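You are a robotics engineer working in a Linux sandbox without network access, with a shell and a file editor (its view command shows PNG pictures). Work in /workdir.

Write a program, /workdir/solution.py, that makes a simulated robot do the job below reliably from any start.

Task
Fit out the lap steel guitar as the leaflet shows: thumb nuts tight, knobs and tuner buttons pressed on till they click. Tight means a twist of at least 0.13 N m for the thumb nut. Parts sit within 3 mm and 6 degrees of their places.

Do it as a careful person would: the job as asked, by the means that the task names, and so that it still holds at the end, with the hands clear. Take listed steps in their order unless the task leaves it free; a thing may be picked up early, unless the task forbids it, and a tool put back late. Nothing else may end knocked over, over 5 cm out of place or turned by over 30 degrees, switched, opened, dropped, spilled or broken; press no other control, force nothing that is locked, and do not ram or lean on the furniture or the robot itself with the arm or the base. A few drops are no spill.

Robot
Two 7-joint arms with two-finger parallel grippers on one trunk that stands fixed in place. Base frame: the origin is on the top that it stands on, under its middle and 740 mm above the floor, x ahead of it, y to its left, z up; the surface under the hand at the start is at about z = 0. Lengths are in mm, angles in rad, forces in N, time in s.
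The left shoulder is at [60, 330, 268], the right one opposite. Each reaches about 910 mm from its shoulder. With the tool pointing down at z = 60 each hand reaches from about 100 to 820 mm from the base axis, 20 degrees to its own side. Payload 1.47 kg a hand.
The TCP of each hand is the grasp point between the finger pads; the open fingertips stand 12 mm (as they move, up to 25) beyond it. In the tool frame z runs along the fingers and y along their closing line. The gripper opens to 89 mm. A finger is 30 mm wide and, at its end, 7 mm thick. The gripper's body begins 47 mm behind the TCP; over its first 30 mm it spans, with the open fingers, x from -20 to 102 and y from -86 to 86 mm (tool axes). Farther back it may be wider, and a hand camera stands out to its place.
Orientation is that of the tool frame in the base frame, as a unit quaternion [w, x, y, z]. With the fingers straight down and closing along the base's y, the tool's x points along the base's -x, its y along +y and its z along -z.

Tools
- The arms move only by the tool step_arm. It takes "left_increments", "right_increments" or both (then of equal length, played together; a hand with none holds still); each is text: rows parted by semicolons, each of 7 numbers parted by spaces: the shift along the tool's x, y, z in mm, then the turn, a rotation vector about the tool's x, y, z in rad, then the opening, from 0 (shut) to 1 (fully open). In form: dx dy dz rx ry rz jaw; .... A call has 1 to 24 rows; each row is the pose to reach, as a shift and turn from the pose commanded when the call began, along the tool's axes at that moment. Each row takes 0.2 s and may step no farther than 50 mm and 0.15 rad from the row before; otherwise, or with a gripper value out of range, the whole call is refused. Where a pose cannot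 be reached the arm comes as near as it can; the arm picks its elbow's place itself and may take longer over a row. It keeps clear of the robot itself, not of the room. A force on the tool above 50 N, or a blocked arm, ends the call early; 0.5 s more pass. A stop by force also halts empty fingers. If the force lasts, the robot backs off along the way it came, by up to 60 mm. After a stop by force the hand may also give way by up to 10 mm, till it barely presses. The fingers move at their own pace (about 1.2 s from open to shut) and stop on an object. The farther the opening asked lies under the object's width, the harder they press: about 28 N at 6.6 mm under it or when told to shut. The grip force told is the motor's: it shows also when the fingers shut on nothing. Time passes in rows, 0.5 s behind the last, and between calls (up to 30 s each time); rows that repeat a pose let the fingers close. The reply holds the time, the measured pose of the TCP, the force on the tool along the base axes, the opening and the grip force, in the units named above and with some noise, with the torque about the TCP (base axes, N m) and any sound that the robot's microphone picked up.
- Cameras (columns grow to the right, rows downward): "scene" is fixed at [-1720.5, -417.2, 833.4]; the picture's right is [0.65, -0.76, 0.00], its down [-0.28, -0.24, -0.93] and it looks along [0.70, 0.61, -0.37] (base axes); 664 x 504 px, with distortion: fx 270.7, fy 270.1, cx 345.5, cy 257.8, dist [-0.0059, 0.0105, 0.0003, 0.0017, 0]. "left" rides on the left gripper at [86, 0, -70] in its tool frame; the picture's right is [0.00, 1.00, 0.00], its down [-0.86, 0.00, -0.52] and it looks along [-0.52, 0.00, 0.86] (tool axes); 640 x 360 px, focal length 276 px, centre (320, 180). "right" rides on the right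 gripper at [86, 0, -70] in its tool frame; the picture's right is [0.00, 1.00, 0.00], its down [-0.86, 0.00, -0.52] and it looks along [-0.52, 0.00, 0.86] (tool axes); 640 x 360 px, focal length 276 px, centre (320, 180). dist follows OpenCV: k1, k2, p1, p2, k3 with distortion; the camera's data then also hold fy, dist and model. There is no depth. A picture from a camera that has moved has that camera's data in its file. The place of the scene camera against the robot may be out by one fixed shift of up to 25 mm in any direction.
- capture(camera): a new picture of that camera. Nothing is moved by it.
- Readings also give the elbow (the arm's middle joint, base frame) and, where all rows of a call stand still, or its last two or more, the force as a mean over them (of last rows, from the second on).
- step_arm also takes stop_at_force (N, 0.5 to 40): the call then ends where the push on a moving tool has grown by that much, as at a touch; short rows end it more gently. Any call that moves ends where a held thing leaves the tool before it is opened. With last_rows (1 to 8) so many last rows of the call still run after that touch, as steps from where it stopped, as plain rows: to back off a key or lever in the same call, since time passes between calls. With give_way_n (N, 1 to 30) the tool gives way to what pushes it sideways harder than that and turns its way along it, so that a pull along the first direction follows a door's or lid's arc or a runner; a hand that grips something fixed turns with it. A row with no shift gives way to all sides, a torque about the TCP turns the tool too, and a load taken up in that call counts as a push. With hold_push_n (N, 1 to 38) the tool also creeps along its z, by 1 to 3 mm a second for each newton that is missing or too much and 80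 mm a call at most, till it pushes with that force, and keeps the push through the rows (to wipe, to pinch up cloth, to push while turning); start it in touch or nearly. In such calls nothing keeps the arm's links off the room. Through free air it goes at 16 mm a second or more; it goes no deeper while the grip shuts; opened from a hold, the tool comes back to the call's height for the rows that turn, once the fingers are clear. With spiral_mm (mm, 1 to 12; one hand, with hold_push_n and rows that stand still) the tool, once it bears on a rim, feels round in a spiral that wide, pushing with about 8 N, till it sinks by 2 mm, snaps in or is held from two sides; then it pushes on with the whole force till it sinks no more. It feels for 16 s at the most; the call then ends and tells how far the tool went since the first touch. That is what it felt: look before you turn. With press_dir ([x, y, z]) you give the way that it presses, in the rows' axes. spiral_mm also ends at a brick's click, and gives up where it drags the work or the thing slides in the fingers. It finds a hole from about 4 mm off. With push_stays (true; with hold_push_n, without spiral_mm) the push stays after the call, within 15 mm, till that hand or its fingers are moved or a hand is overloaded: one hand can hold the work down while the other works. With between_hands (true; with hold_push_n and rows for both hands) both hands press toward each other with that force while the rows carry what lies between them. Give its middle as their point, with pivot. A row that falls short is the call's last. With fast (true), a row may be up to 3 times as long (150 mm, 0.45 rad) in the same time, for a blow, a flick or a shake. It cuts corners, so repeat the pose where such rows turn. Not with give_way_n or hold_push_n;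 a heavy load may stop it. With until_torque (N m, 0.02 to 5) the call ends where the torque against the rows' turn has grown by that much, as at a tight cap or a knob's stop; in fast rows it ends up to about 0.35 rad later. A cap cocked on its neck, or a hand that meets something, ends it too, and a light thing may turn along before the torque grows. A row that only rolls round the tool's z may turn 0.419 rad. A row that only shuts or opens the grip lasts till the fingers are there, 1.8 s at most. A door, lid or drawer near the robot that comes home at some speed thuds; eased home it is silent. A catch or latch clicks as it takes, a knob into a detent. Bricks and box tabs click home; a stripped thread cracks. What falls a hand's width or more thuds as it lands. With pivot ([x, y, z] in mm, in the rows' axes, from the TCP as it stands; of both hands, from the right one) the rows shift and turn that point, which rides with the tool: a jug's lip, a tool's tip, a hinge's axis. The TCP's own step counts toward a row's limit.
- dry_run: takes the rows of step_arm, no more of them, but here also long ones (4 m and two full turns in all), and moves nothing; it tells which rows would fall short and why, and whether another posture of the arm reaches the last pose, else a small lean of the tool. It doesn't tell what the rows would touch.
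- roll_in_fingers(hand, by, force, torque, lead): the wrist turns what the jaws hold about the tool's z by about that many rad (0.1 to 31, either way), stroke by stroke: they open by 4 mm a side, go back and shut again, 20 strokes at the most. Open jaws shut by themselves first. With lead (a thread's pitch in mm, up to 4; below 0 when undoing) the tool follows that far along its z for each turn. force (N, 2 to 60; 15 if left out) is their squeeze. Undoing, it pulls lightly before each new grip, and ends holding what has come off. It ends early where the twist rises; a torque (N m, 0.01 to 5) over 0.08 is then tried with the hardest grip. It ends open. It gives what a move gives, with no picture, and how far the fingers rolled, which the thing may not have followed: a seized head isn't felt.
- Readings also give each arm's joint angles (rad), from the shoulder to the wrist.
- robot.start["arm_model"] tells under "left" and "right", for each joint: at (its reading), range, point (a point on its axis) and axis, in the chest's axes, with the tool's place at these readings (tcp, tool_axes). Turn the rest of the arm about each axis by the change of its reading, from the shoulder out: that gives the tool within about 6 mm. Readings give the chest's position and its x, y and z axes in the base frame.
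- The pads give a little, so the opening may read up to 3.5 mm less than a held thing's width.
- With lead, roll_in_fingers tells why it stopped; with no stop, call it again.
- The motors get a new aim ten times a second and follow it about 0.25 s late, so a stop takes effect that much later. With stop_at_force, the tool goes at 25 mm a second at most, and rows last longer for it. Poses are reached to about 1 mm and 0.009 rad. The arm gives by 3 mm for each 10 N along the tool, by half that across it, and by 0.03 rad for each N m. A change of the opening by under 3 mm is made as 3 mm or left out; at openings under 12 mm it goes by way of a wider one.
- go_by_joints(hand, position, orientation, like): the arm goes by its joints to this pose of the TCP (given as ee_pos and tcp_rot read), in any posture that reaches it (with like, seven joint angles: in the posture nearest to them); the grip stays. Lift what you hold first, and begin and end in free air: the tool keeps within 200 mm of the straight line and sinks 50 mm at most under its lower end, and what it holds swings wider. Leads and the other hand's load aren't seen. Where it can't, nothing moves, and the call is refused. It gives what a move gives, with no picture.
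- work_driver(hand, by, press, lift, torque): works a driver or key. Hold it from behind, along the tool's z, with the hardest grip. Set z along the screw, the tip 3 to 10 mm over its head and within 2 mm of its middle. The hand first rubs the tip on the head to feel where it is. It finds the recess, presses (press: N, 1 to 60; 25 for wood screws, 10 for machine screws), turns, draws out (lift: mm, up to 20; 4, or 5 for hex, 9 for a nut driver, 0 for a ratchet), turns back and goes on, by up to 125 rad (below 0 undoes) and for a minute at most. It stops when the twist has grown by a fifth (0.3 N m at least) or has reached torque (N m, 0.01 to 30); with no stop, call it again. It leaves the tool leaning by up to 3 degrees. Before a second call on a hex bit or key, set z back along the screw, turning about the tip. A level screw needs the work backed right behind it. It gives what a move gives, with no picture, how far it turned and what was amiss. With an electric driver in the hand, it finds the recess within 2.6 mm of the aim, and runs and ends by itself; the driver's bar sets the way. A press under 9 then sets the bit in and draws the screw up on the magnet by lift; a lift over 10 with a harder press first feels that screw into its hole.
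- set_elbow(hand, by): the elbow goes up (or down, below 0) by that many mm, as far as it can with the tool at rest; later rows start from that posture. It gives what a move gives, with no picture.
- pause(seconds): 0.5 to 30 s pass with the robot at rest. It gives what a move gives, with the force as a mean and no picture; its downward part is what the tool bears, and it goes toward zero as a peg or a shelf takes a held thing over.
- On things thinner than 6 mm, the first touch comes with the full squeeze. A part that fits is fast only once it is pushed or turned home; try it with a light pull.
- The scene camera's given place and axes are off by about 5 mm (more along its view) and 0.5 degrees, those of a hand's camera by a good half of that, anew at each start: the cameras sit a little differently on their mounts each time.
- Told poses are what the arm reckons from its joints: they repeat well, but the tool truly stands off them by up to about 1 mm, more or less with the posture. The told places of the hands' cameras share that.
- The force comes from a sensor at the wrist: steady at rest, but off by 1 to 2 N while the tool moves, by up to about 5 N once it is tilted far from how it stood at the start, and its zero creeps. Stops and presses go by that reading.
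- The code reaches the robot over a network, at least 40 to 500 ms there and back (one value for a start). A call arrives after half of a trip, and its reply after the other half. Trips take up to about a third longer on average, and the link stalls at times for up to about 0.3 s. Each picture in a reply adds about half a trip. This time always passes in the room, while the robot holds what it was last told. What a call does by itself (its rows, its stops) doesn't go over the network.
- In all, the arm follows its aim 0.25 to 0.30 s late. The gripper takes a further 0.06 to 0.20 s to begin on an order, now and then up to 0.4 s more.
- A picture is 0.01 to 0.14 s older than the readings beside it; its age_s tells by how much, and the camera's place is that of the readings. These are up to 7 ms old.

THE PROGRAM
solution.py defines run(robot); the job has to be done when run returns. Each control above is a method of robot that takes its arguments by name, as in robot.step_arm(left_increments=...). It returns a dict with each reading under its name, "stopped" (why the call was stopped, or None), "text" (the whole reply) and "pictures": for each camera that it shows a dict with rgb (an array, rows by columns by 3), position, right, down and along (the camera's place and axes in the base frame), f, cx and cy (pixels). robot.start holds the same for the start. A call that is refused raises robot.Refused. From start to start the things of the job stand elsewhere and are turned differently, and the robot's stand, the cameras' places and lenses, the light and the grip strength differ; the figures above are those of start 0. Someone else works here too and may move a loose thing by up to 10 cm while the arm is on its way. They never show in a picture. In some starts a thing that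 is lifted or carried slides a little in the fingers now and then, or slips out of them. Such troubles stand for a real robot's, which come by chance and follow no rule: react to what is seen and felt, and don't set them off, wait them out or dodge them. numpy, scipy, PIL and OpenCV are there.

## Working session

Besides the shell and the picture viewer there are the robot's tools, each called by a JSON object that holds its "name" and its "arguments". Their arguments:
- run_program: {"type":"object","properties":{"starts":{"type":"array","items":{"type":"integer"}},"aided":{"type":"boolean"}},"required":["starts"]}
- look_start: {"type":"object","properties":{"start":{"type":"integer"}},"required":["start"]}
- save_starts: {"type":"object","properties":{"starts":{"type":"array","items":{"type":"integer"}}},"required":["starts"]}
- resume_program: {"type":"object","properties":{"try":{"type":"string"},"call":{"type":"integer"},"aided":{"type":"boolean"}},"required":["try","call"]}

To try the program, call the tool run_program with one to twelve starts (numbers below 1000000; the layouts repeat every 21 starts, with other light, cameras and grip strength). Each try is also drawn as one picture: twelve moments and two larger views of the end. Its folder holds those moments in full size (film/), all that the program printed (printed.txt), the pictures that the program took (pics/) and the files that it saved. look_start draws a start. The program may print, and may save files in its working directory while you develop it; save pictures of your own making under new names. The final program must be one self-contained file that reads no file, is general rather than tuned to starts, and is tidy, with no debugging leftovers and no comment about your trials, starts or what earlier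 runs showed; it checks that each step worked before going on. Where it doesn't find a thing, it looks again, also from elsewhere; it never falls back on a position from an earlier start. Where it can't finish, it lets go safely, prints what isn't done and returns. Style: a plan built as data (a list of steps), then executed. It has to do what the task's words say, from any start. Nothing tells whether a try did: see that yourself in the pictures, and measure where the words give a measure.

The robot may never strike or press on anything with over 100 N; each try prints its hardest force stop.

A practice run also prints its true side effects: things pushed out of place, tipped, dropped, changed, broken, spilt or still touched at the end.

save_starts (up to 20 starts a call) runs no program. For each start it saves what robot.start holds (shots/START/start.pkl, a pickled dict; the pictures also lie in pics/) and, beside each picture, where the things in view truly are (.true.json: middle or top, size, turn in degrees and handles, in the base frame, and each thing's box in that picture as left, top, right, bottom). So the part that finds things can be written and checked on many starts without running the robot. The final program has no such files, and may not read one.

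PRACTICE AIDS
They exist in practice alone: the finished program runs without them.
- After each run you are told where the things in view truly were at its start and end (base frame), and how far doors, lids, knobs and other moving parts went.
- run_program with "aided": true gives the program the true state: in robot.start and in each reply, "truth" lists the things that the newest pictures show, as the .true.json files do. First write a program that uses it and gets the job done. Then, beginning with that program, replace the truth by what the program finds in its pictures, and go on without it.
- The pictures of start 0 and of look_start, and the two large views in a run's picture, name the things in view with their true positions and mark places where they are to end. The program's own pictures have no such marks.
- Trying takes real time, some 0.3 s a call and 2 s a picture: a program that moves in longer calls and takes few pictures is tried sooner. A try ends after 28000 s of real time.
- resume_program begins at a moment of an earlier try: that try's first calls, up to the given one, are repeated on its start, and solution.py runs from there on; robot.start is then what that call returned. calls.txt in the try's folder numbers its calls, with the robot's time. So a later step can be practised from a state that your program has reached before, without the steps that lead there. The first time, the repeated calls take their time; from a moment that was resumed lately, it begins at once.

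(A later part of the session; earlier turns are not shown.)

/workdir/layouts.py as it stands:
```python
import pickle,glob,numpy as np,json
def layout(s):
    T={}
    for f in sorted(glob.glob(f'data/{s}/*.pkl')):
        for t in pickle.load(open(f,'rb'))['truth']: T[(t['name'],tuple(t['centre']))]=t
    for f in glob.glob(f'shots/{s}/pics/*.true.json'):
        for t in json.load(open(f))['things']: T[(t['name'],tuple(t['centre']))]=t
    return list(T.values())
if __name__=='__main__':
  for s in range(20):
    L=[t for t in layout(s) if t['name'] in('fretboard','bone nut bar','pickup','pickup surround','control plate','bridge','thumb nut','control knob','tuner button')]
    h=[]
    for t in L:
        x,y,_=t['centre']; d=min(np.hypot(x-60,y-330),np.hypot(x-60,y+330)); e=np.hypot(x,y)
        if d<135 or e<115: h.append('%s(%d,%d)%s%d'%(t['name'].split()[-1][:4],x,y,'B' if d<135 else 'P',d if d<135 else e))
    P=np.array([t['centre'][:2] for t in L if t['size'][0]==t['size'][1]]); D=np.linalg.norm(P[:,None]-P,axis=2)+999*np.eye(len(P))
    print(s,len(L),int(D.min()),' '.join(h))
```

```bash
cd /workdir && ls runs | tail -15 && cat story.sh && cat t_right.py && cat off.py && cat dev.py && cat x_nut2.py
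```

```text
038_start556
039_start1
039_start10
039_start13
039_start15
039_start17
039_start19
039_start4
039_start6
040_start12
040_start14
040_start18
040_start2
040_start23
040_start7
#!/bin/bash
grep -vE "^\.$|in_place|follow_body|see body|  see |    find |press \(|heard: snap$|  ! |take True" "$1"/printed.txt | sed -n "${2:-1},${3:-10000}p" | sed -E 's/\(cpu [0-9.]+\)//; s/^\[ *([0-9]+) +([0-9]+)\.[0-9]\] +/\1 /; s/ ; .*//; s/; the commanded pose.*//; s/ on the body//; s/-0\.0/0/g; s/ F \[.*\]//' | cut -c1-${4:-150}
from off import *
import types
SEATS={FRETBOARD:pose(0,32.5,40,90),NUT_BAR:pose(0,245,32),PICKUP:pose(0,-273,26),PLATE:pose(64,-247,40,90),SURROUND:pose(0,-273,40),BRIDGE:pose(0,-337,40),THUMB_NUT:pose(30,-337,52),KNOB:pose(64,-217,45),BUTTON:pose(28,321,49)}
rng=np.random.default_rng(int(sys.argv[1]))
def lying(sh,x,y,z,yaw,roll,pitch=0):
    T=pose(0,0,0,yaw,pitch,roll); P=apply(T,sh.skin); return shifted(T,np.r_[np.array([x,y])-apply(T,sh.middle)[:2],z-P[:,2].min()])
for sh,roll in [(BUTTON,90),(BUTTON,180),(THUMB_NUT,90),(THUMB_NUT,180),(KNOB,90),(KNOB,180),(PICKUP,90),(PICKUP,180),(NUT_BAR,90),(NUT_BAR,180),(BRIDGE,90),(BRIDGE,160),(SURROUND,12),(PLATE,15),(SURROUND,180),(PLATE,180)]*int(sys.argv[2]):
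    s=int(rng.integers(20))
    rob=types.SimpleNamespace(start=pickle.load(open(f'shots/{s}/start.pkl','rb'))); arms=[Arm(rob,k) for k in('left','right')]
    B=CAL[s][0]; parts=[Part(SH[t['name']],truepose(t)) for t in layout(s) if t['name'] in SH]
    fixed=joined(ROBOT,placed(B,joined(BODY.solids,BACKDROP)),placed(B@pose(-42,515,0,8),BYSTANDERS[0].solids),placed(B@pose(-42,-525),BYSTANDERS[1].solids),*[placed(shifted(p.pose,-12*UP),p.shape.stand) for p in parts if p.shape.stand is not None]); t0=time.time()
    order=list(SEATS); me=[p for p in parts if p.shape is sh][0]; parts=[p for p in parts if order.index(p.shape)>=order.index(sh) and p is not me]
    ob=joined(fixed,*[p.solids for p in parts]); seat=B@SEATS[sh]
    for _ in range(100):
        xy=me.pose[:2,3]+(seat[:2,3]-me.pose[:2,3])*rng.uniform()+rng.normal(0,25,2)
        T=lying(sh,*xy,0,rng.uniform(0,360),roll)
        if clearance(ob,apply(T,sh.skin))>1: break
        T=shifted(T,40*UP)
        if 0.5>clearance(ob,apply(T,sh.skin))>-0.5 and clearance(ob,apply(T,sh.middle)[None]*[1,1,0]+[0,0,35])<-3: break
    me.pose=T; out=['%s roll %d at %s gap %.0f:'%(sh.name,roll,T[:3,3].round(),clearance(ob[tops(ob)>T[2,3]+10],apply(T,sh.skin)))]
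    for k in range(5):
        c,g,goal=best_grip(possible_grips(arms,me),seat,ob,12 if sh.round else 25)
        if g is None: out.append('**NONE'); break
        txt='%s%.0f L%d r%d'%(g.arm.side[0],c,180-tilt_of(g.tool),g.relays)
        if goal is not None: out.append(txt+' SEAT'); break
        sc,T=free_spot(g,arms,seat,ob,(100,-400,340,400),[]); out.append(txt+(" DEAD" if sc>=1000 else "")+' ->'+('**NOSPOT' if T is None else '(%d,%d,%.1f t%d L%d)'%(*T[:3,3],tilt_of(T),180-tilt_of(T@g.hold))))
        if T is None: break
        me.pose=pose(*T[:2,3],0,yaw_of(T)) if tilt_of(T)<45 else lying(sh,*apply(T,sh.middle)[:2],0,0,0) if 0 else shifted(T,-UP*apply(T,sh.skin)[:,2].min())
    print(s,'%.0fs'%(time.time()-t0),' | '.join(out),flush=True)
# offline helpers
import numpy as np,pickle,glob,time,os,sys
exec(''.join(open(f).read() for f in sorted(glob.glob('src/[a-f]_*.py'))))
np.set_printoptions(suppress=True,precision=2,linewidth=170)
from layouts import layout
SH={s.name:s for s in(FRETBOARD,SURROUND,PICKUP,BRIDGE,PLATE,NUT_BAR,KNOB,THUMB_NUT,BUTTON)}
CAL=pickle.load(open('cal.pkl','rb'))
class Stub:
    def __init__(s,side): s.side=side; s.opening=88.8; s.camera_bias=np.zeros(3); s.mount=CAMERA.copy(); s.table_colour=np.float32([.28,.38,4.77]); s.b=[]
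def load(f,arms):
    d=pickle.load(open(f,'rb')); a=arms[d.get('side') or ('left' if 'L' in f.split('/')[-1] else 'right')]; a.opening=d.get('opening',88.8); v=View(a,d['pic']); v.d=d; v.name=f
    return v
def views_of(s,files):
    arms={k:Stub(k) for k in('left','right')}
    for k,a in arms.items(): a.mount,a.camera_bias,a.table_colour=CAL[s][1][k]
    return [load(f,arms) for f in files]
def truepose(t):
    yaw=t['yaw']+(90 if t['size'][1]>t['size'][0] else 0)+(180 if t['name']=='fretboard' else 0)
    return pose(*t['centre'][:2],t['foot_top_z'][0],yaw)
def draw(v,items,S=3,others=joined()):
    im=cv2.resize(v.d['pic']['rgb'][:,:,::-1],None,fx=S,fy=S,interpolation=cv2.INTER_CUBIC); im=(255*(im/255)**.75).astype('u1')
    for sh,T in items:
        for u in v.project(v.visible(moved(T,sh.edges),others)[:,:3]): cv2.circle(im,tuple(np.int32((u+.5)*S)),int(S>1),(0,255,0),-1)
    return im
ALL={**SH,**{s.name:s for s in BYSTANDERS},'body':BODY}
def rv(run,n):
    """a saved view of a practice run, with the bench as it was"""
    d=pickle.load(open(glob.glob(f'runs/{run}*/v{n:03d}.pkl')[0],'rb')); a=Stub(d['side']); a.opening=d['opening']; a.mount=d['mount']; a.camera_bias=d['bias']; a.table_colour=d['table']
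    v=View(a,d['pic']); v.d=d; b=v.b=Bench(); b.scenery=d['scenery']
    if d['body'] is not None: b.body=Part(BODY,d['body']); b.backdrop=placed(d['body'] if d['body'][0,0]>0 else d['body']@pose(yaw=180),BACKDROP)
    b.loose=[Part(ALL[n],T) for n,T in d['loose']]; b.fitted={i:Part(ALL[n],T) for i,(n,T) in enumerate(d['fitted'])}
    v.held=None
    if d['load']:
        T=v.tool@inverse(d['load'][1]); v.held=min((p for p in b.loose if p.shape.name==d['load'][0]),key=lambda p:np.linalg.norm(p.pose[:3,3]-T[:3,3])); v.held.pose=T
    return v
def show(run,ns,out='v/m.png',S=1,cols=2,crop=None,marks=True):
    ims=[]
    for n in ns:
        v=rv(run,n); b=v.b; im=cv2.resize(v.d['pic']['rgb'][:,:,::-1],None,fx=S,fy=S,interpolation=cv2.INTER_CUBIC); im=(255*(im/255)**.75).astype('u1')
        if marks:
            for p in [b.body,*b.loose,*b.fitted.values()]:
                if p is not None:
                    for u in v.project(v.visible(moved(p.pose,p.shape.edges),b.things(p))[:,:3]): cv2.circle(im,tuple(np.int32((u+.5)*S)),int(S>1.5),(0,255,0),-1)
            m=cv2.resize(v.uncovered(joined()),None,fx=S,fy=S); im[cv2.Canny((m*255).astype('u1'),50,100)>0]=(0,0,255)
        if crop: im=im[int(crop[1]*S):int(crop[3]*S),int(crop[0]*S):int(crop[2]*S)]
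        im=np.ascontiguousarray(im); cv2.putText(im,str(n),(3,14),0,.5,(0,255,255),1); ims.append(im)
    while len(ims)%cols: ims.append(ims[0]*0)
    cv2.imwrite(out,np.vstack([np.hstack(ims[i:i+cols]) for i in range(0,len(ims),cols)]))


# ===== practice wrapper (never part of the final program) =====
import pickle as _pk, time as _tm, traceback as _tb, sys as _sys
np.set_printoptions(suppress=True, precision=2, linewidth=200)
_S = dict(n=0, t=0.0, pic=0, truth=[], job=None, t0=_tm.time())
class _Budget(BaseException): pass
def _log(*a): print('[%3d %6.1f]' % (_S['n'], _S['t']), *a, flush=True)
def _p(T): return '(%.1f %.1f %.1f y%.1f t%.1f)' % (*T[:3, 3], yaw_of(T), tilt_of(T))
def _err(shape, T):
    body = shape.name == 'body'; name = 'lap steel body' if body else shape.name
    c = apply(T, [0, 0, 30] if body else shape.middle); L = [t for t in _S['truth'] or [] if t['name'] == name]
    if not L: return ''
    t = min(L, key=lambda t: np.linalg.norm(c - t['centre']))
    return 'err%s tilt %s' % ((c - t['centre']).round(1), t['tilt'])
class _Bot:
    def __init__(s, r): s.r = r; s.start = r.start; s.Refused = r.Refused; _S['t'] = r.start['time']
    def __getattr__(s, name):
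        def f(**kw):
            _S['n'] += 1
            if _S['n'] > DEV_CALLS or _S['t'] > DEV_TIME: raise _Budget()
            try: r = getattr(s.r, name)(**kw)
            except s.Refused as e: _log('REFUSED', name, str(e)[:300]); _S['n'] -= 1; raise
            if r.get('time'): _S['t'] = r['time']
            if r.get('pictures'): _S['truth'] = r.get('truth'); _S['last'] = r['pictures']
            x = ' | '.join(l for l in r['text'].split('\n') if not l.split(':')[0].startswith(('left_', 'right_', 'chest', 'time', 'stops so far')) and 'allow a turn' not in l and 'head pan' not in l and 'every row is in' not in l)
            if name != 'capture' and x.strip(' |') and not ('changed by as much' in x and len(x) < 220 and 'heard' not in x): _log('  ~', name, x[:400])
            return r
        return f
def _wrap(cls, name, show):
    g = getattr(cls, name)
    def f(self, *a, **k):
        c = _tm.process_time()
        try: out = g(self, *a, **k)
        except Trouble as e: _log('  !', name, e); raise
        m = show(self, out, *a, **k); c = _tm.process_time() - c
        if m is not None: _log(' ', name, m, '(cpu %.1f)' % c if c > 1.5 else '')
        return out
    setattr(cls, name, f)
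def _look(arm, view):
    _S['pic'] += 1; b = _S['job'].bench; pic = _S['last'][arm.side]
    st = lambda p: (p.shape.name, p.pose)
    _pk.dump(dict(pic=pic, side=arm.side, opening=arm.opening, mount=arm.mount, bias=arm.camera_bias, table=arm.table_colour, truth=_S['truth'], n=_S['n'],
                  body=b.body and b.body.pose, loose=[st(p) for p in b.loose if not p.lost], fitted=[st(p) for p in b.fitted.values()], scenery=b.scenery,
                  load=arm.load and (arm.load.part.shape.name, arm.load.hold)), open('v%03d.pkl' % _S['n'], 'wb'))
_wrap(Arm, 'look', _look)
_wrap(Arm, 'go', lambda arm, o, goal, q: None if np.abs(q - arm.joints).max() < .2 and offset(goal, arm.pose)[0] < 2 else '%s %s wanted %s got %s %s' % (arm.side, _p(goal), q, arm.joints, _p(arm.pose)))
_loc2 = locate_twice
def locate_twice(shape, guess, view, others, narrow, wide, axes=np.eye(3)):
    s = _loc2(shape, guess, view, others, narrow, wide, axes); m = shape.middle if shape.name != 'body' else apply(inverse(guess), view.tool[:3, 3] * [1, 1, 0] + [0, 0, 40])
    _log('    see', shape.name, 'fit %.2f share %.2f' % (s.fit, s.share), 'd', (apply(s.pose, m) - apply(guess, m)) @ axes, np.degrees(rotation_rad(s.pose @ inverse(guess))) @ axes, _err(shape, s.pose)); return s
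_find = find
def find(shape, views, *a, **k):
    F = _find(shape, views, *a, **k)
    if _quiet: return F
    _log('    find', shape.name, len(views), ' ; '.join('%s %.2f(f%.2f s%.2f c%.2f) %s' % (_p(s.pose), s.score, s.fit, s.share, s.colour, _err(shape, s.pose)) for s in F)); return F
def _inplace(b, ok, step, view):
    part = b.fitted[step]; s = locate(part.shape, part.pose, [view], b.things(part), [1, 1, 1, 1, 1, 0.7])
    return '%s fit %.2f share %.2f col %.2f d %s %.1fdeg %s' % (ok, s.fit, s.share, s.colour, s.pose[:3, 3] - part.pose[:3, 3], offset(s.pose, part.pose)[1], _err(part.shape, part.pose))
_wrap(Bench, 'in_place', lambda b, ok, step, view: (lambda m: None if 'share 0.00' in m or _sys._getframe(4).f_code.co_name == 'review' or _sys._getframe(3).f_code.co_name == '<genexpr>' else m)(_inplace(b, ok, step, view)))
_fn = Bench.follow_neighbours
def _nb(b, part, views):
    global _quiet
    old = [(p, p.pose) for p in b.loose]; _quiet = True; _fn(b, part, views); _quiet = False
    for p, T in old:
        if offset(T, p.pose)[0] > 3: _log('  NEIGHBOUR', p.shape.name, _p(T), '->', _p(p.pose), _err(p.shape, p.pose))
Bench.follow_neighbours = _nb; _quiet = False
_wrap(Bench, 'follow_body', lambda b, o, v: '%s %s' % (_p(b.body.pose), _err(BODY, b.body.pose)))
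_wrap(Bench, 'find_body', lambda b, s, *a: '%s fit %.2f share %.2f %s' % (_p(s.pose), s.fit, s.share, _err(BODY, s.pose)))
_wrap(Job, 'survey', lambda j, o, *a: 'body %s %s mounts %s' % (_p(j.bench.body.pose), _err(BODY, j.bench.body.pose), [(inverse(CAMERA) @ a.mount)[:3, 3] for a in j.arms]))
_wrap(Job, 'drag_clear', lambda j, o, p, s: '%s %s' % (p.shape.name, _p(p.pose)))
_wrap(Job, 'choose', lambda j, o, step: 'NONE' if o[0] is None else '%s %s at %s tool %s lean %d w %d open %d %s' % (o[0].arm.side, step.shape.name, _p(o[0].part.pose), _p(o[0].tool), o[0].slant / 1.4, o[0].width, o[0].opening, 'RELAY %d' % o[0].relays if o[1] is None else ''))
_wrap(Job, 'take', lambda j, o, g: '%s opening %.1f' % (o, g.arm.opening))
_wrap(Job, 'get_ready', lambda j, o, g: None if o else 'False  shunned %d' % len(j.shunned))
_wrap(Job, 'lower', lambda j, gap, g, T, *a, **k: 'gap %.2f at %s off %s F %s%s' % (gap, _p(T), (g.arm.pose @ inverse(g.hold))[:2, 3] - T[:2, 3], g.arm.force, '  <<<<< HIGH' if gap > 1.2 else ''))
_wrap(Job, 'start_thread', lambda j, o, g: '%s bottom %.1f F %s' % (o, (g.arm.pose @ inverse(g.hold))[2, 3], g.arm.force))
_wrap(Job, 'carry_out', lambda j, o, step: '%s %s  ======== real %.0f s' % (step, j.done(step), _tm.time() - _S['t0']))
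_wrap(Bench, 'candidates', lambda b, L, shape, views, *a: '%s %d views: ' % (shape.name, len(views)) + ' ; '.join('%s ev%.2f(f%.2f s%.2f c%.2f) %s' % (_p(s.pose), s.evidence, s.fit, s.share, s.colour, _err(shape, s.pose)) for s in L[:3]))
_wrap(Bench, 'sort_in', lambda b, o, p: '%s %s %s' % (p.shape.name, _p(p.pose), ('loose ' if p in b.loose else 'FITTED ') + _err(p.shape, p.pose)))
_wrap(Job, 'review', lambda j, o: 'left: %s' % [str(s) for s in PLAN if not j.done(s)])
_shift = Arm.shift
def _sh(arm, by, *a, **k):
    o = _shift(arm, by, *a, **k)
    if _sys._getframe(1).f_code.co_name == 'press' and arm.clicked and by[2] < 0: _log('      press', _p(arm.pose), arm.force)
    return o
Arm.shift = _sh
_init = Job.__init__
def _i(j, r): _init(j, r); _S['job'] = j
Job.__init__ = _i
_run = run
DEV_TIME, DEV_CALLS = 2000, 1000
def run(robot):
    try: _run(_Bot(robot))
    except _Budget: print('BUDGET EXHAUSTED')
    print('-' * 2500)
    _log('end; real %.0f s' % (_tm.time() - _S['t0']))
_rwr = right_way_round
def right_way_round(T, views, others, expected):
    out = _rwr(T, views, others, expected)
    _log('    ends', 'kept' if out is T else 'REVERSED', _p(out), 'prior %.2f' % (out[:2, 2] @ expected[:2, 2]), _err(THUMB_NUT, out))
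    _pk.dump(dict(T=out, others=others, n=_S['n'], count=len(views), truth=_S['truth']), open('e%03d.pkl' % _S['n'], 'wb'))
    return out

# practice only: lets a thumb nut fall till it is not upright, then goes on through screwing
_full = list(PLAN); PLAN[:] = [PLAN[5], PLAN[6]]; _rng = []; _st = dict(ok=False, drops=0, blind=False)
Bench.missing = lambda b, shape: sum(s.shape is shape and s not in b.fitted for s in _full) - len(b.at_hand(shape))
_at = Bench.at_hand
def _ah(b, shape):
    L = _at(b, shape)
    return [p for p in L if p.inspected] or L
Bench.at_hand = _ah
_set_in = Job.set_in
def _si(job, step, grip, seat):
    arm = grip.arm
    if step.shape is not THUMB_NUT or _st['ok'] or _st['drops'] > 6: return _set_in(job, step, grip, seat)
    if not _rng: _rng.append(np.random.default_rng(int(abs(arm.robot.start['left_ee_pos'][0]) * 10) + SALT)); _st['blind'] = int(abs(arm.robot.start['left_ee_pos'][1]) * 10) % 2 == 0; _log('BLIND', _st['blind'])
    g = _rng[0]; _, spot = job.spot_for(grip, step); _st['drops'] += 1
    T = grip.above(spot); lean = g.choice([-50, -35, 35, 25, -45])
    job.bring(arm, T)
    goal = tool_pose(*apply(spot, [0, 0, g.uniform(70, 110)]), yaw_of(T), lean)
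    if arm.chain.posture(goal) is not None: job.bring(arm, goal)
    _log('DROP lean', lean, _p(arm.pose @ inverse(arm.load.hold)))
    arm.set_jaw(grip.width + 6); arm.set_jaw(0)
Job.set_in = _si
_rw2 = right_way_round
def right_way_round(T, views, others, expected):
    out = _rw2(T, views, others, expected)
    if out[2, 2] < -0.5: _st['ok'] = True
    if _st['blind'] and out[2, 2] < -0.5: _log('   blinded'); return reversed_nut(out)
    return out
_rec = Job.recover
def _r(job, step): _rec(job, step); job.shunned = []
Job.recover = _r
ATTEMPTS = 14; PASSES = 1; SALT = 5; DEV_TIME, DEV_CALLS = 1000, 700
```

```bash
cd /workdir && cat src/d_arm.py && sed -n 1,139p src/b_shapes.py
```

```text
# -------------------------------------------------------------------------------------------------------- arms

STIFFNESS = 2.3  # N for each mm that the tool is commanded into a surface below it
CLEAR_HEIGHT = 76.0  # what travels, fingers or part, stays this high: above all that stands on the body


class Trouble(Exception):
    """Something went wrong in a way that a fresh look and another try may mend."""


class Refusal(Trouble):
    """The robot would not make a move."""


class Chain:
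    """The joints of one arm, as the robot describes them at the start."""

    def __init__(self, start, side):
        model = start["arm_model"][side]
        chest = frame(np.array(start["chest axes"]).T, start["chest position"])
        self.sign = 1 if side == "right" else -1
        self.zero, (self.low, self.high) = np.array(model["at"]), np.array(model["range"]).T
        self.points, self.axes = apply(chest, model["point"]), np.array(model["axis"]) @ chest[:3, :3].T
        self.tool = chest @ frame(Rotation.from_matrix(np.array(model["tool_axes"]).T).as_matrix(), model["tcp"])
        self.shoulder = self.points[0]

    def forward(self, joints):
        """The tool's pose, and for each joint a point on its axis and the axis."""
        T, points, axes = np.eye(4), [], []
        turns = Rotation.from_rotvec(self.axes * (joints - self.zero)[:, None]).as_matrix()
        for point, axis, turn in zip(self.points, self.axes, turns):
            points.append(T[:3, :3] @ point + T[:3, 3])
            axes.append(T[:3, :3] @ axis)
            T = T @ frame(turn, point - turn @ point)
        return T @ self.tool, np.array(points), np.array(axes)

    def posture(self, tool):
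        """Elbow-up joint angles (rad) for a tool pose, with the elbow swung aside only if need be; or None."""
        wrist = apply(tool, [0, 0, -247]) - self.shoulder
        if not 160 < np.linalg.norm(wrist) < 700:
            return None
        bearing = self.sign * math.atan2(wrist[1], wrist[0])
        roll = bearing - self.sign * math.radians(yaw_of(tool))
        for swing in (0, 0.3, -0.3, 0.7, -0.7, 1.1, -1.1):
            joints = self.solve(tool, np.array([bearing - 0.8 * swing, -0.2, swing, 2.2, 0, 1.1, roll]))
            if joints is None or joints[3] > self.high[3] + 0.12:
                break
            if self.allows(joints):
                return joints
        return None

    def allows(self, joints):
        return (joints > self.low + 0.08).all() and (joints < self.high - 0.03).all()

    def sweep(self, a, b):
        """The tool's poses on the way from one posture to another."""
        return [self.forward(joints)[0] for joints in np.linspace(a, b, 3 + int(np.abs(b - a).max() / 0.07))]

    def legs(self, a, b):
        """Postures up to b, close enough to each other for the tool to keep near the straight line."""
        path = np.array([T[:3, 3] for T in self.sweep(a, b)])
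        bow = np.linalg.norm(path - np.linspace(path[0], path[-1], len(path)), axis=1).max()
        if bow < 150 and path[:, 2].min() > min(path[0, 2], path[-1, 2]) - 30:
            return [b]
        return self.legs(a, (a + b) / 2) + self.legs((a + b) / 2, b)

    def solve(self, tool, joints):
        for _ in range(20):
            T, points, axes = self.forward(joints)
            error = np.r_[(tool[:3, 3] - T[:3, 3]) / 300, rotation_rad(tool @ inverse(T))]
            if np.abs(error).max() < 1e-3:
                joints[6] = (joints[6] + np.pi) % (2 * np.pi) - np.pi
                return joints
            rates = np.vstack([np.cross(axes, T[:3, 3] - points).T / 300, axes.T]) * [1, 1, 0, 1, 1, 1, 1]
            step = rates.T @ np.linalg.solve(rates @ rates.T + 1e-3 * np.eye(6), error)
            joints = joints + step * min(1, 0.5 / np.abs(step).max())
        return None


class Arm:
    """One arm with its hand and camera. Moves are given in the base frame, and start from the measured pose."""

    def __init__(self, robot, side):
        self.robot, self.side, self.chain = robot, side, Chain(robot.start, side)
        self.outward = -self.chain.sign
        self.mount, self.table_colour = CAMERA, None
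        self.camera_bias, self.bias_samples = np.zeros(3), []
        self.load, self.parked, self.clicked = None, False, False
        self.read(robot.start)
        self.jaw = self.opening

    def read(self, reply):
        w, x, y, z = reply[f"{self.side}_tcp_rot"]
        self.pose = frame(Rotation.from_quat([x, y, z, w]).as_matrix(), reply[f"{self.side}_ee_pos"])
        self.joints = np.array(reply[f"{self.side}_joint angles"], float)
        self.opening = float(reply[f"{self.side}_opening"])
        self.force = np.array(reply[f"{self.side}_wrist_force"], float)
        self.time = reply["time"]

    def call(self, control, **arguments):
        try:
            reply = getattr(self.robot, control)(**arguments)
        except self.robot.Refused as refusal:
            raise Refusal(f"{control} was refused: {refusal}") from None
        if reply.get(f"{self.side}_ee_pos") is not None:
            self.read(reply)
        sounds = " ".join(row for row in reply["text"].splitlines() if row.startswith("heard"))
        self.clicked = self.clicked or "snap" in sounds or "click" in sounds
        if self.load and ("left the tool" in reply["text"] or self.opening < self.load.width - 4.5):
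            grip, self.load = self.load, None
            grip.part.pose, grip.part.lost = self.pose @ inverse(grip.hold), True
            raise Trouble("the part slipped out of the fingers")
        return reply

    def rows(self, poses):
        steps = [inverse(self.pose) @ T for T in poses]
        text = ";".join(" ".join(f"{v:.4f}" for v in (*T[:3, 3], *rotation_rad(T), self.jaw / FULL_OPENING))
                        for T in steps)
        return {f"{self.side}_increments": text}

    def follow(self, poses, **options):
        """Runs through the poses. Tells whether it got to the end without a stop."""
        reply = self.call("step_arm", **self.rows(poses[:24]), **options)
        if "out of reach" in reply["text"] and max(offset(self.pose, poses[:24][-1])) > 2.5:
            raise Trouble("a pose was out of reach")
        return not reply["stopped"] and (len(poses) <= 24 or self.follow(poses[24:], **options))

    def move(self, goal, step=30.0, **options):
        return self.follow(straight(self.pose, goal, step), **options)

    def shift(self, by, step=30.0, **options):
        return self.move(shifted(self.pose, by), step, **options)

    def rise(self, way, height=CLEAR_HEIGHT):
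        """Backs away along the given direction till the fingers and their load are at the height."""
        lowest = apply(self.pose, self.outline())[:, 2].min()
        if lowest < height - 2 and not self.shift(way * (height - lowest) / way[2], 20):
            raise Trouble("the hand was stopped on its way up")

    def outline(self):
        """Points on the fingers and on their load, in the tool frame."""
        load = [apply(inverse(self.load.hold), self.load.part.shape.skin[::5])] if self.load else []
        return np.vstack([finger_skin(round(self.opening))[::3], *load])

    def mirrored(self, x, y, z, heading, lean):
        """This hand's counterpart to a pose of the left hand."""
        return tool_pose(x, self.outward * y, z, self.outward * heading, lean)

    def reaches(self, goal):
        return "every row" in self.call("dry_run", **self.rows(straight(self.pose, goal, 12.0)[-24:]))["text"]

    def set_jaw(self, opening):
        opening = min(opening, FULL_OPENING)
        if abs(opening - self.jaw) > 1:
            self.jaw = opening
            self.follow([self.pose])

    def go(self, goal, joints):
        """Goes to a posture by the joints or, where the robot will not do that, along the same way in rows."""
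        x, y, z, w = Rotation.from_matrix(goal[:3, :3]).as_quat().tolist()
        try:
            arrived = not self.call("go_by_joints", hand=self.side, position=goal[:3, 3].tolist(),
                                    orientation=[w, x, y, z], like=joints.tolist())["stopped"]
        except Refusal:
            stops = [self.pose, *self.chain.sweep(self.joints, joints)[1:-1], goal]
            arrived = self.follow([T for a, b in zip(stops, stops[1:]) for T in straight(a, b, 45.0)])
        if not arrived:
            raise Trouble("a move was stopped")

    def look(self):
        view = View(self, self.call("capture", camera=self.side)["pictures"][self.side])
        self.bias_samples.append(view.told[:3, 3] - self.pose[:3, 3])
        self.camera_bias = np.median(self.bias_samples[:7], 0)
        self.pose = view.tool
        return view


def straight(start, goal, step):
    """Poses on the straight way from start to goal, at most `step` mm and 0.14 rad apart."""
    change = np.r_[goal[:3, 3] - start[:3, 3], rotation_rad(goal @ inverse(start))]
    count = max(1, math.ceil(np.linalg.norm(change[:3]) / step), math.ceil(np.linalg.norm(change[3:]) / 0.14))
    return [nudged(start, change * (i + 1) / count, start[:3, 3]) for i in range(count)]


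# ------------------------------------------------------------------------------------------------------ shapes
# A part's origin is the middle of its underside and its x runs along it. The body's y runs toward its head.
# A colour is a range of log(red / green), of log(green / blue) and of log(green), each less that of the table.

CREAM = ((-0.30, -0.10), (-0.35, 0.0), (-0.5, 1.0))
STEEL = ((-0.35, -0.10), (-0.50, -0.05), (-1.0, 1.0))
BLACK = ((-0.35, -0.08), (-0.50, -0.08), (-3.0, -0.5))
BRASS = ((-0.15, 0.14), (0.35, 2.0), (-1.0, 1.0))
MAROON = ((-0.03, 0.45), (-0.45, -0.03), (-2.0, -0.5))
SLATE = ((-1.2, -0.35), (-0.9, -0.25), (-1.5, 0.3))
MAHOGANY = ((0.17, 0.50), (0.10, 0.60), (-0.9, 0.3))


@dataclass(eq=False)
class Shape:
    name: str
    size: tuple
    colour: tuple
    edges: list
    solids: list
    repeat: int = 180  # the turn about z after which it looks the same; 0 if it is round
    grip_height: float = 0.0  # the fingertips stay this far above its underside
    stand: np.ndarray = None  # the rest that it is laid out on, if any

    def __post_init__(self):
        self.edges, self.solids = np.vstack(self.edges), joined(*self.solids)
        self.round = self.repeat == 0
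        self.middle = np.array([0, 0, self.size[2] / 2])
        cloud = np.random.default_rng(0).uniform(-0.5, 0.5, (3000, 3)) * self.size + self.middle
        self.core = cloud[distances(self.solids, cloud).min(0) < -1.2][:250]
        self.skin = skin(self.solids, 25)
        first, second = (self.edges[:, i:i + 3] @ [0.53, 0.07, 0.85] > 0 for i in (6, 9))
        facing = np.where(self.edges[:, 12] > 0, first != second, first | second)
        self.edges_in_view = facing.sum() * min(1, 200 / max(self.size))
        self.tumbles = self.size[1] < 2 * self.size[2]  # it may come to lie on its side or upside down


def stand(span, width):
    return joined(block(0, 0, 0, 9, span, 9), *[block(end * span / 2, 0, 0, 12, 10, width) for end in (-1, 1)])


def holes(z, radius, xs, mark=0):
    return [ring(x, 0, z, radius, 12, mark=mark) for x in xs]


def bore(radius):
    """The mouth of a hole in a part's underside."""
    return moved(pose(roll=180), ring(0, 0, 0, radius, 20, mark=DARK))


def fretboard_edges():
    frets = 212.5 - 578.5 * (1 - 2 ** (-np.arange(22) / 12))
    inlays = [(n, 0) for n in (3, 5, 7, 9, 15, 17, 19)] + [(12, -12.8), (12, 12.8)]
    diamond = np.array([[4.7, 0], [0, 10], [-4.7, 0], [0, -10]])
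    return [box(410, 58, 0, 6, 6), *holes(6, 3, (162.5, -147.5), DARK),
            *[stripe(x, 6, 54, 2.3, BRIGHT, 13) for x in frets[1:]],
            *[polygon(diamond + [(frets[n - 1] + frets[n]) / 2, y], 6, BRIGHT, 6) for n, y in inlays]]


def bridge_edges():
    slopes = [(0, -1, 1), (0, 1, 1)]
    gables = [line([x, 4.85 * slope[1], 12], [x, 0, 16.9], ((x, 0, 0), slope))
              for x in (-19.2, 19.2) for slope in slopes]
    return [box(83.5, 25.7, 0.2, 12, 3), *holes(12, 3.1, (-30, 30)), polygon(corners_of(0, 0, 38.4, 9.7), 12), *gables,
            line([-19.2, 0, 16.9], [19.2, 0, 16.9], slopes), *[moved(pose(x), bore(3.1)) for x in (-30, 30)]]


def body_edges():
    side = np.array([(48, -380), (60, -378.4), (71, -372.3), (80, -362), (84, -347), (84, -208), (82.3, -192),
                     (78.8, -176), (63.5, -131), (45.7, -80), (40.6, -63), (37.7, -47), (36.6, -30), (34.2, 230),
                     (36.2, 245), (41.3, 268), (44, 283), (43.5, 355), (42.4, 368), (37.4, 377.5), (27, 380)])
    outline = np.vstack([side, side[::-1] * [-1, 1]])
    edges = [line([*a, z], [*b, z], ([b[1] - a[1], a[0] - b[0], 0], face), outline=1, gap=12)
             for a, b in zip(outline, np.roll(outline, -1, 0)) for z, face in ((39.5, UP), (0, -UP))]
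    edges += [ring(x, -363.1, 40, 2, 8, mark=DARK) for x in STRINGS]
    edges += [polygon(corners_of(0, -273, 70.9, 22.7), 40), polygon(corners_of(0, 245, 58.6, 8.5), 40)]
    edges += [line([-15, y, 40], [15, y, 40]) for y in (271, 371)]
    edges += [flank(x, y, (2.55, 46), (2.55, 56), 2.5) for x, y in STUDS]
    for x, y in TUNERS:
        edges += [polygon(corners_of(x, y, 17.9, 20.1), 48), flank(x, y, (2.3, 52), (2.3, 57))]
    for x, y in POTS:
        edges += [flank(x, y, (2.85, 45), (2.85, 52), 2), ring(x, y, 56.2, 1.85, 8)]
    for x, y in DOWELS:
        edges += [ring(x, y, 40, 2.75, 10, ((1, 0), (1, 0))), ring(x, y, 46, 1.85, 8)]
    return edges


STRINGS = range(-25, 26, 10)
DOWELS = [(0, 195), (0, -115)]
STUDS = [(-30, -337), (30, -337)]
POTS = [(64, -217), (64, -277)]
TUNERS = [(x, y) for x in (28, -28) for y in (357, 321, 285)]

BODY = Shape("body", (168, 760, 40), MAHOGANY, body_edges(),
             [block(0, -277, 0, 40, 168, 206, 35), block(0, 90, 0, 40, 73, 580), block(0, 320, 0, 40, 88, 120, 15),
              *[block(side * 36, -136, 0, 40, 54, 160, yaw=side * 19) for side in (-1, 1)],
              *[block(x, y, 40, 48, 18, 20) for x, y in TUNERS], *[post(x, y, 48, 60, 2.4) for x, y in TUNERS],
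              *[post(x, y, 40, 60, 2.6) for x, y in STUDS], *[post(x, y, 40, 56, 2.9) for x, y in POTS],
              *[post(x, y, 40, 46, 2.8) for x, y in DOWELS]], repeat=360)
BULK = BODY.solids[BODY.solids[:, 12] > 5]  # without the pins, which go through parts
HOLLOWS = joined(block(0, -273, 26, 41, 71, 23), block(0, 245, 32, 41, 59, 9))
# The slanted and curved stretches of the outline tell too little about the body's place along its length.
SHARP = (BODY.edges[:, 2] >= 40) | (np.abs(BODY.edges[:, 3:5]).max(1) > 0.9999)
BODY_MARKS = Shape("body", BODY.size, MAHOGANY, [BODY.edges[SHARP]], [BODY.solids], repeat=360)
FRETBOARD = Shape("fretboard", (410, 58, 6), BLACK, fretboard_edges(), [block(0, 0, 0, 6, 410, 58)],
                  repeat=360, grip_height=1.2, stand=stand(260, 70))
NUT_BAR = Shape("bone nut bar", (58, 8, 23), CREAM,
                [box(57.7, 7.9, 0.4, 22.8), *[stripe(0.96 * x, 23, 6, 1.1, DARK, 2) for x in STRINGS]],
                [block(0, 0, 0, 23, 58, 8)], grip_height=16.5)
PICKUP = Shape("pickup", (70, 22, 29), BLACK, [box(69, 21.2, 0.7, 28.4, 3), *holes(29.3, 2.7, STRINGS, BRIGHT)],
               [block(0, 0, 0, 29, 70, 22)], grip_height=17)
PLATE = Shape("control plate", (104, 28, 4), STEEL, [box(103.7, 27.7, 0.3, 3.9, 3), *holes(4, 3.35, (-30, 30))],
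              [block(0, 0, 0, 4, 104, 28)], grip_height=0.7, stand=stand(70, 40))
SURROUND = Shape("pickup surround", (88, 42, 9), CREAM,
                 [box(87.7, 41.6, 0.5, 8.85, 3), polygon(corners_of(0, 0, 71.2, 23.4), 8.9, gap=3)],
                 [block(x, 0, 0, 9, 8.5, 42) for x in (-39.75, 39.75)]
                 + [block(0, y, 0, 9, 88, 9.5) for y in (-16.25, 16.25)], grip_height=2)
BRIDGE = Shape("bridge", (84, 26, 17), STEEL, bridge_edges(),
               [block(0, 0, 0, 12, 84, 26), solid(pose(z=12, roll=45), [38.4, 7, 7])], grip_height=3)
HOLE_MOUTH = ring(0, 0, 14, 2.55, 20, mark=DARK)
THUMB_NUT = Shape("thumb nut", (18, 18, 14), BRASS,
                  [turned((9.05, 0.7), (9.05, 12.4), (8.5, 14)), HOLE_MOUTH, bore(3.25)],
                  [post(0, 0, 0, 14, 9)], repeat=0, grip_height=4)
KNOB = Shape("control knob", (23, 23, 18), MAROON, [turned((11.45, 0), (11.5, 14.4), (10, 18)), bore(3.3)],
             [post(0, 0, 0, 18, 11.5)], repeat=0, grip_height=5.5)
BUTTON = Shape("tuner button", (16, 16, 19), CREAM, [turned((7.5, 0), (8, 4), (8, 15), (6.05, 19)), bore(2.8)],
               [post(0, 0, 0, 19, 8)], repeat=0, grip_height=5)

BYSTANDERS = [Shape("packet of strings", (110, 110, 18), SLATE, [box(110, 110, 0, 18, 5)],
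                    [block(0, 0, 0, 18, 114, 114)]),
              Shape("tin of wax", (90, 90, 32), STEEL, [ring(0, 0, 31.5, 44.5, 60)], [post(0, 0, 0, 33, 46)], repeat=0)]

ROBOT = joined(*[post(60, y, 0, top, radius) for y in (-330, 330) for top, radius in ((330, 49), (9, 63))],
               *[block(-12, y, 0, 46, 60, 52) for y in (-330, 330)],
               post(0, 0, 0, 55, 50), post(0, 0, 55, 85, 42), block(-5, 0, 78, 108, 150, 56), post(0, 0, 108, 500, 25))
TABLE = block(0, 0, -50, 0, 3000, 3000)
BACKDROP = solid(pose(100, 0, 0, pitch=28) @ pose(100, 0, 140), [200, 900, 320])  # room left for the leaflet's easel
```

```bash
cd /workdir && ./story.sh runs/040_start2 | cut -c1-170 | tail -70; echo ======; ./story.sh runs/040_start7 | cut -c1-170 | grep -E "choose|drag|DROP|sort_in|Trouble|ends|carry" | tail -50
```

```text
291 ends kept (298.3 -315.2 8.3 y-26.1 t88.3) prior 1.00 err[0.2 0.6 0.6] tilt 90
291 sort_in thumb nut (298.3 -315.2 8.3 y-26.1 t88.3) loose err[0.2 0.6 0.6] tilt 90 
291 choose NONE 
294 drag_clear thumb nut (298.3 -315.2 8.3 y-26.1 t88.3) 
Trouble with the thumb nut at (-30, -337): the thumb nut could not be got into a good grip.
300 candidates thumb nut 3 views: (298.3 -315.0 8.4 y-25.4 t88.3) ev0.68(f0.75 s1.91 c0.63) err[0.2 0.6 0.6] tilt 90 
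307 ends kept (298.3 -315.0 8.4 y-25.4 t88.3) prior 1.00 err[0.2 0.6 0.6] tilt 90
307 sort_in thumb nut (298.3 -315.0 8.4 y-25.4 t88.3) loose err[0.2 0.6 0.6] tilt 90 
307 choose NONE 
Trouble with the thumb nut at (-30, -337): there is no room to get at the thumb nut.
313 candidates thumb nut 3 views: (297.7 -315.0 8.5 y-21.9 t88.0) ev0.67(f0.75 s1.91 c0.64) err[-0.   0.6  0.8] tilt 90 
320 ends kept (297.7 -315.0 8.5 y-21.9 t88.0) prior 1.00 err[-0.   0.6  0.8] tilt 90
320 sort_in thumb nut (297.7 -315.0 8.5 y-21.9 t88.0) loose err[-0.   0.6  0.8] tilt 90 
320 choose NONE 
323 drag_clear thumb nut (297.7 -315.0 8.5 y-21.9 t88.0) 
329 candidates thumb nut 3 views: (298.2 -315.1 8.2 y-25.4 t88.3) ev0.70(f0.76 s1.92 c0.66) err[0.1 0.6 0.4] tilt 90 
336 ends kept (298.2 -315.1 8.2 y-25.4 t88.3) prior 1.00 err[0.1 0.6 0.4] tilt 90
336 sort_in thumb nut (298.2 -315.1 8.2 y-25.4 t88.3) loose err[0.1 0.6 0.4] tilt 90 
336 choose NONE 
339 drag_clear thumb nut (298.2 -315.1 8.2 y-25.4 t88.3) 
345 candidates thumb nut 3 views: (298.3 -315.0 8.2 y-26.5 t89.4) ev0.65(f0.74 s1.92 c0.66) err[0.2 0.7 0.2] tilt 90 
352 ends kept (298.3 -315.0 8.2 y-26.5 t89.4) prior 1.00 err[0.2 0.7 0.2] tilt 90
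352 sort_in thumb nut (298.3 -315.0 8.2 y-26.5 t89.4) loose err[0.2 0.7 0.2] tilt 90 
352 choose NONE 
355 drag_clear thumb nut (298.3 -315.0 8.2 y-26.5 t89.4) 
361 candidates thumb nut 3 views: (298.3 -315.1 8.3 y-25.6 t89.3) ev0.68(f0.76 s1.91 c0.69) err[0.3 0.6 0.4] tilt 90 
369 ends kept (298.3 -315.1 8.3 y-25.6 t89.3) prior 1.00 err[0.3 0.6 0.4] tilt 90
369 sort_in thumb nut (298.3 -315.1 8.3 y-25.6 t89.3) loose err[0.3 0.6 0.4] tilt 90 
369 choose NONE 
372 drag_clear thumb nut (298.3 -315.1 8.3 y-25.6 t89.3) 
378 candidates thumb nut 3 views: (298.3 -315.0 8.3 y-26.1 t89.2) ev0.67(f0.75 s1.91 c0.70) err[0.2 0.7 0.4] tilt 90 
385 ends kept (298.3 -315.0 8.3 y-26.1 t89.2) prior 1.00 err[0.2 0.7 0.4] tilt 90
385 sort_in thumb nut (298.3 -315.0 8.3 y-26.1 t89.2) loose err[0.2 0.7 0.4] tilt 90 
385 choose NONE 
388 drag_clear thumb nut (298.3 -315.0 8.3 y-26.1 t89.2) 
394 candidates thumb nut 3 views: (298.2 -315.0 8.2 y-25.9 t89.7) ev0.62(f0.72 s1.91 c0.66) err[0.2 0.7 0.2] tilt 90 
402 ends kept (298.2 -315.0 8.2 y-25.9 t89.7) prior 1.00 err[0.2 0.7 0.2] tilt 90
402 sort_in thumb nut (298.2 -315.0 8.2 y-25.9 t89.7) loose err[0.2 0.7 0.2] tilt 90 
402 choose NONE 
405 drag_clear thumb nut (298.2 -315.0 8.2 y-25.9 t89.7) 
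411 candidates thumb nut 3 views: (298.3 -315.2 8.5 y-25.9 t88.8) ev0.67(f0.75 s1.91 c0.67) err[0.2 0.5 0.6] tilt 90 
418 ends kept (298.3 -315.2 8.5 y-25.9 t88.8) prior 1.00 err[0.2 0.5 0.6] tilt 90
418 sort_in thumb nut (298.3 -315.2 8.5 y-25.9 t88.8) loose err[0.2 0.5 0.6] tilt 90 
418 choose NONE 
421 drag_clear thumb nut (298.3 -315.2 8.5 y-25.9 t88.8) 
427 candidates thumb nut 3 views: (298.4 -315.0 8.1 y-26.4 t89.0) ev0.65(f0.74 s1.90 c0.64) err[0.3 0.7 0.2] tilt 90 
434 ends kept (298.4 -315.0 8.1 y-26.4 t89.0) prior 1.00 err[0.3 0.7 0.2] tilt 90
434 sort_in thumb nut (298.4 -315.0 8.1 y-26.4 t89.0) loose err[0.3 0.7 0.2] tilt 90 
434 choose NONE 
437 drag_clear thumb nut (298.4 -315.0 8.1 y-26.4 t89.0) 
443 candidates thumb nut 3 views: (298.1 -315.0 8.3 y-25.3 t90.0) ev0.70(f0.77 s1.92 c0.68) err[0.1 0.7 0.3] tilt 90 
450 ends kept (298.1 -315.0 8.3 y-25.3 t90.0) prior 1.00 err[0.1 0.7 0.3] tilt 90
450 sort_in thumb nut (298.1 -315.0 8.3 y-25.3 t90.0) loose err[0.1 0.7 0.3] tilt 90 
450 choose NONE 
453 drag_clear thumb nut (298.1 -315.0 8.3 y-25.3 t90.0) 
459 candidates thumb nut 3 views: (298.2 -315.2 8.6 y-25.5 t89.3) ev0.65(f0.74 s1.91 c0.70) err[0.2 0.5 0.7] tilt 90 
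466 ends kept (298.2 -315.2 8.6 y-25.5 t89.3) prior 1.00 err[0.2 0.5 0.7] tilt 90
466 sort_in thumb nut (298.2 -315.2 8.6 y-25.5 t89.3) loose err[0.2 0.5 0.7] tilt 90 
466 choose NONE 
469 drag_clear thumb nut (298.2 -315.2 8.6 y-25.5 t89.3) 
Trouble with the thumb nut at (-30, -337): the thumb nut could not be got into a good grip.
475 candidates thumb nut 3 views: (298.2 -315.0 8.2 y-26.0 t89.2) ev0.64(f0.74 s1.91 c0.65) err[0.1 0.8 0.3] tilt 90 
482 ends kept (298.2 -315.0 8.2 y-26.0 t89.2) prior 1.00 err[0.1 0.8 0.3] tilt 90
482 sort_in thumb nut (298.2 -315.0 8.2 y-26.0 t89.2) loose err[0.1 0.8 0.3] tilt 90 
482 choose NONE 
485 drag_clear thumb nut (298.2 -315.0 8.2 y-26.0 t89.2) 
491 candidates thumb nut 3 views: (298.3 -314.9 8.2 y-25.7 t89.5) ev0.69(f0.76 s1.91 c0.68) err[0.2 0.8 0.3] tilt 90 
BUDGET EXHAUSTED
------------------------------------------------------------------------------------------------------------------------------------------------------
493 end; real 1143 s
======
Trouble with the thumb nut at (-30, -337): the part slipped out of the fingers.
246 ends kept (270.3 -59.9 0.9 y0.1 t0.6) prior 01 err[-0.6 -1.   0.9] tilt 0
246 sort_in thumb nut (270.5 -60.1 0.0 y0.1 t0.0) loose err[-0.5 -1.1  0. ] tilt 0 
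246 choose NONE 
253 drag_clear thumb nut (235.5 -60.1 0.0 y0.1 t0.0) 
266 ends kept (271.4 -58.7 -0.1 y-0.5 t3.0) prior 00 err[ 0.1 -0.7 -0.1] tilt 0
266 sort_in thumb nut (271.1 -58.9 0.0 y-0.5 t0.0) loose err[ 0.1 -0.9  0. ] tilt 0 
266 choose NONE 
270 drag_clear thumb nut (236.1 -58.9 0.0 y-0.5 t0.0) 
283 ends kept (270.7 -57.2 0.1 y-3.0 t3.3) prior 0.00 err[ 0.3 -1.4  0.1] tilt 0
283 sort_in thumb nut (270.1 -57.5 0.0 y-3.0 t0.0) loose err[ 0.1 -1.5  0. ] tilt 0 
283 choose NONE 
287 drag_clear thumb nut (235.1 -57.5 0.0 y-3.0 t0.0) 
300 ends kept (270.8 -57.1 -0.4 y0.7 t2.2) prior 0.00 err[ 0.6 -0.2 -0.4] tilt 0
300 sort_in thumb nut (270.5 -57.7 0 y0.7 t0.0) loose err[ 0.5 -0.7 -0. ] tilt 0 
300 choose NONE 
304 drag_clear thumb nut (235.5 -57.7 0 y0.7 t0.0) 
317 ends kept (270.8 -58.4 0.3 y0.8 t5.3) prior 0.00 err[ 0.2 -0.6  0.3] tilt 0
317 sort_in thumb nut (270.0 -58.8 0.0 y0.8 t0.0) loose err[ 0.  -0.8  0. ] tilt 0 
317 choose NONE 
321 drag_clear thumb nut (235.0 -58.8 0.0 y0.8 t0.0) 
334 ends kept (270.2 -57.9 0.3 y0.5 t1.2) prior 0.00 err[ 0.  -0.8  0.3] tilt 0
334 sort_in thumb nut (270.2 -57.7 0.0 y0.5 t0.0) loose err[ 0.2 -0.7  0. ] tilt 0 
334 choose NONE 
338 drag_clear thumb nut (235.2 -57.7 0.0 y0.5 t0.0) 
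351 ends kept (271.4 -57.7 0.3 y0.0 t2.5) prior 0.00 err[ 0.1 -0.8  0.2] tilt 0
351 sort_in thumb nut (271.1 -57.9 0.0 y0.0 t0.0) loose err[ 0.1 -0.9  0. ] tilt 0 
351 choose NONE 
355 drag_clear thumb nut (236.1 -57.9 0.0 y0.0 t0.0) 
368 ends kept (272.4 -57.1 -0.1 y-1.4 t5.1) prior 0.00 err[-0.2 -1.2 -0.1] tilt 0
368 sort_in thumb nut (271.6 -57.4 0.0 y-1.4 t0.0) loose err[-0.4 -1.4  0. ] tilt 0 
368 choose NONE 
372 drag_clear thumb nut (236.6 -57.4 0.0 y-1.4 t0.0) 
385 ends kept (269.6 -54.7 0.1 y-0.8 t7.9) prior 00 err[-0.2 -0.6  0. ] tilt 0
385 sort_in thumb nut (270.0 -56.5 0 y-0.8 t0.0) loose err[ 0.  -1.5 -0. ] tilt 0 
385 choose NONE 
389 drag_clear thumb nut (235.0 -56.5 0 y-0.8 t0.0) 
402 ends kept (269.9 -55.6 0.4 y0.3 t0.6) prior 0.00 err[-0.2 -1.6  0.4] tilt 0
402 sort_in thumb nut (270.0 -55.3 0.0 y0.3 t0.0) loose err[ 0.  -1.3  0. ] tilt 0 
402 choose NONE 
409 drag_clear thumb nut (239.7 -72.8 0.0 y0.3 t0.0) 
Trouble with the thumb nut at (-30, -337): the thumb nut could not be got into a good grip.
423 ends kept (241.2 -72.0 1.0 y-7.8 t3.1) prior 0.00 err[ 0.3 -0.7  1. ] tilt 0
423 sort_in thumb nut (241.1 -71.9 0.0 y-7.8 t0.0) loose err[ 0.1 -0.9  0. ] tilt 0 
423 choose right thumb nut at (241.1 -71.9 0.0 y-7.8 t0.0) tool (241.1 -71.9 29.0 y7.2 t180.0) lean 0 w 18 open 34  
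434 DROP lean -35 (264.5 -58.6 51.1 y-48.4 t35.2)
Trouble with the thumb nut at (-30, -337): the part slipped out of the fingers.
450 ends kept (267.1 -63.4 1.8 y-0.1 t2.0) prior 02 err[-0.6 -0.5  1.8] tilt 0
450 sort_in thumb nut (267.1 -63.4 1.8 y-0.1 t2.0) loose err[-0.6 -0.5  1.8] tilt 0 
450 choose NONE 
```

```bash
cd /workdir && grep -nE "^\[(24[6-9]|25[0-3]|26[6-9]|270|40[2-9]) " runs/040_start7/printed.txt | cut -c1-330; grep -nE "^ *(24[7-9]|25[0-3]|26[7-9]|270|40[3-9])\b" runs/040_start7/calls.txt | cut -c1-330; echo; grep -nE "^\[(32[0-3]) " runs/040_start2/printed.txt | cut -c1-330;  grep -nE "^ *(32[0-3])\b" runs/040_start2/calls.txt | cut -c1-330; head -5 runs/040_start7/calls.txt | cut -c1-200
```

```text
91:[246  496.5]     ends kept (270.3 -59.9 0.9 y0.1 t0.6) prior -0.01 err[-0.6 -1.   0.9] tilt 0
92:[246  496.5]   sort_in thumb nut (270.5 -60.1 0.0 y0.1 t0.0) loose err[-0.5 -1.1  0. ] tilt 0 
93:[246  496.5]   choose NONE 
94:[253  526.8]   drag_clear thumb nut (235.5 -60.1 0.0 y0.1 t0.0) (cpu 11.4)
96:[266  545.3]     ends kept (271.4 -58.7 -0.1 y-0.5 t3.0) prior -0.00 err[ 0.1 -0.7 -0.1] tilt 0
97:[266  545.3]   sort_in thumb nut (271.1 -58.9 0.0 y-0.5 t0.0) loose err[ 0.1 -0.9  0. ] tilt 0 
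98:[266  545.3]   choose NONE 
99:[270  569.4]   drag_clear thumb nut (236.1 -58.9 0.0 y-0.5 t0.0) (cpu 11.9)
136:[402  890.8]     ends kept (269.9 -55.6 0.4 y0.3 t0.6) prior 0.00 err[-0.2 -1.6  0.4] tilt 0
137:[402  890.8]   sort_in thumb nut (270.0 -55.3 0.0 y0.3 t0.0) loose err[ 0.  -1.3  0. ] tilt 0 
138:[402  890.8]   choose NONE 
139:[409  922.0]   drag_clear thumb nut (239.7 -72.8 0.0 y0.3 t0.0) (cpu 11.4)
247:247 511.7 s step_arm
248:248 514.6 s go_by_joints
249:249 516.6 s go_by_joints
250:250 518.5 s go_by_joints
251:251 522.3 s step_arm
252:252 525.4 s step_arm
253:253 526.8 s step_arm
267:267 561.0 s go_by_joints
268:268 564.9 s step_arm
269:269 568.0 s step_arm
270:270 569.4 s step_arm
403:403 906.4 s go_by_joints
404:404 909.1 s go_by_joints
405:405 910.8 s go_by_joints
406:406 913.6 s go_by_joints
407:407 917.5 s step_arm
408:408 920.5 s step_arm
409:409 922.0 s step_arm

116:[320  620.6]     ends kept (297.7 -315.0 8.5 y-21.9 t88.0) prior 1.00 err[-0.   0.6  0.8] tilt 90
117:[320  620.6]   sort_in thumb nut (297.7 -315.0 8.5 y-21.9 t88.0) loose err[-0.   0.6  0.8] tilt 90 
118:[320  620.6]   choose NONE 
119:[323  632.6]   drag_clear thumb nut (297.7 -315.0 8.5 y-21.9 t88.0) (cpu 4.9)
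320:320 620.6 s step_arm
321:321 627.5 s go_by_joints
322:322 631.1 s step_arm
323:323 632.6 s step_arm
1 3.4 s go_by_joints
2 6.8 s go_by_joints
3 8.9 s step_arm
4 10.3 s go_by_joints
5 10.4 s capture
```

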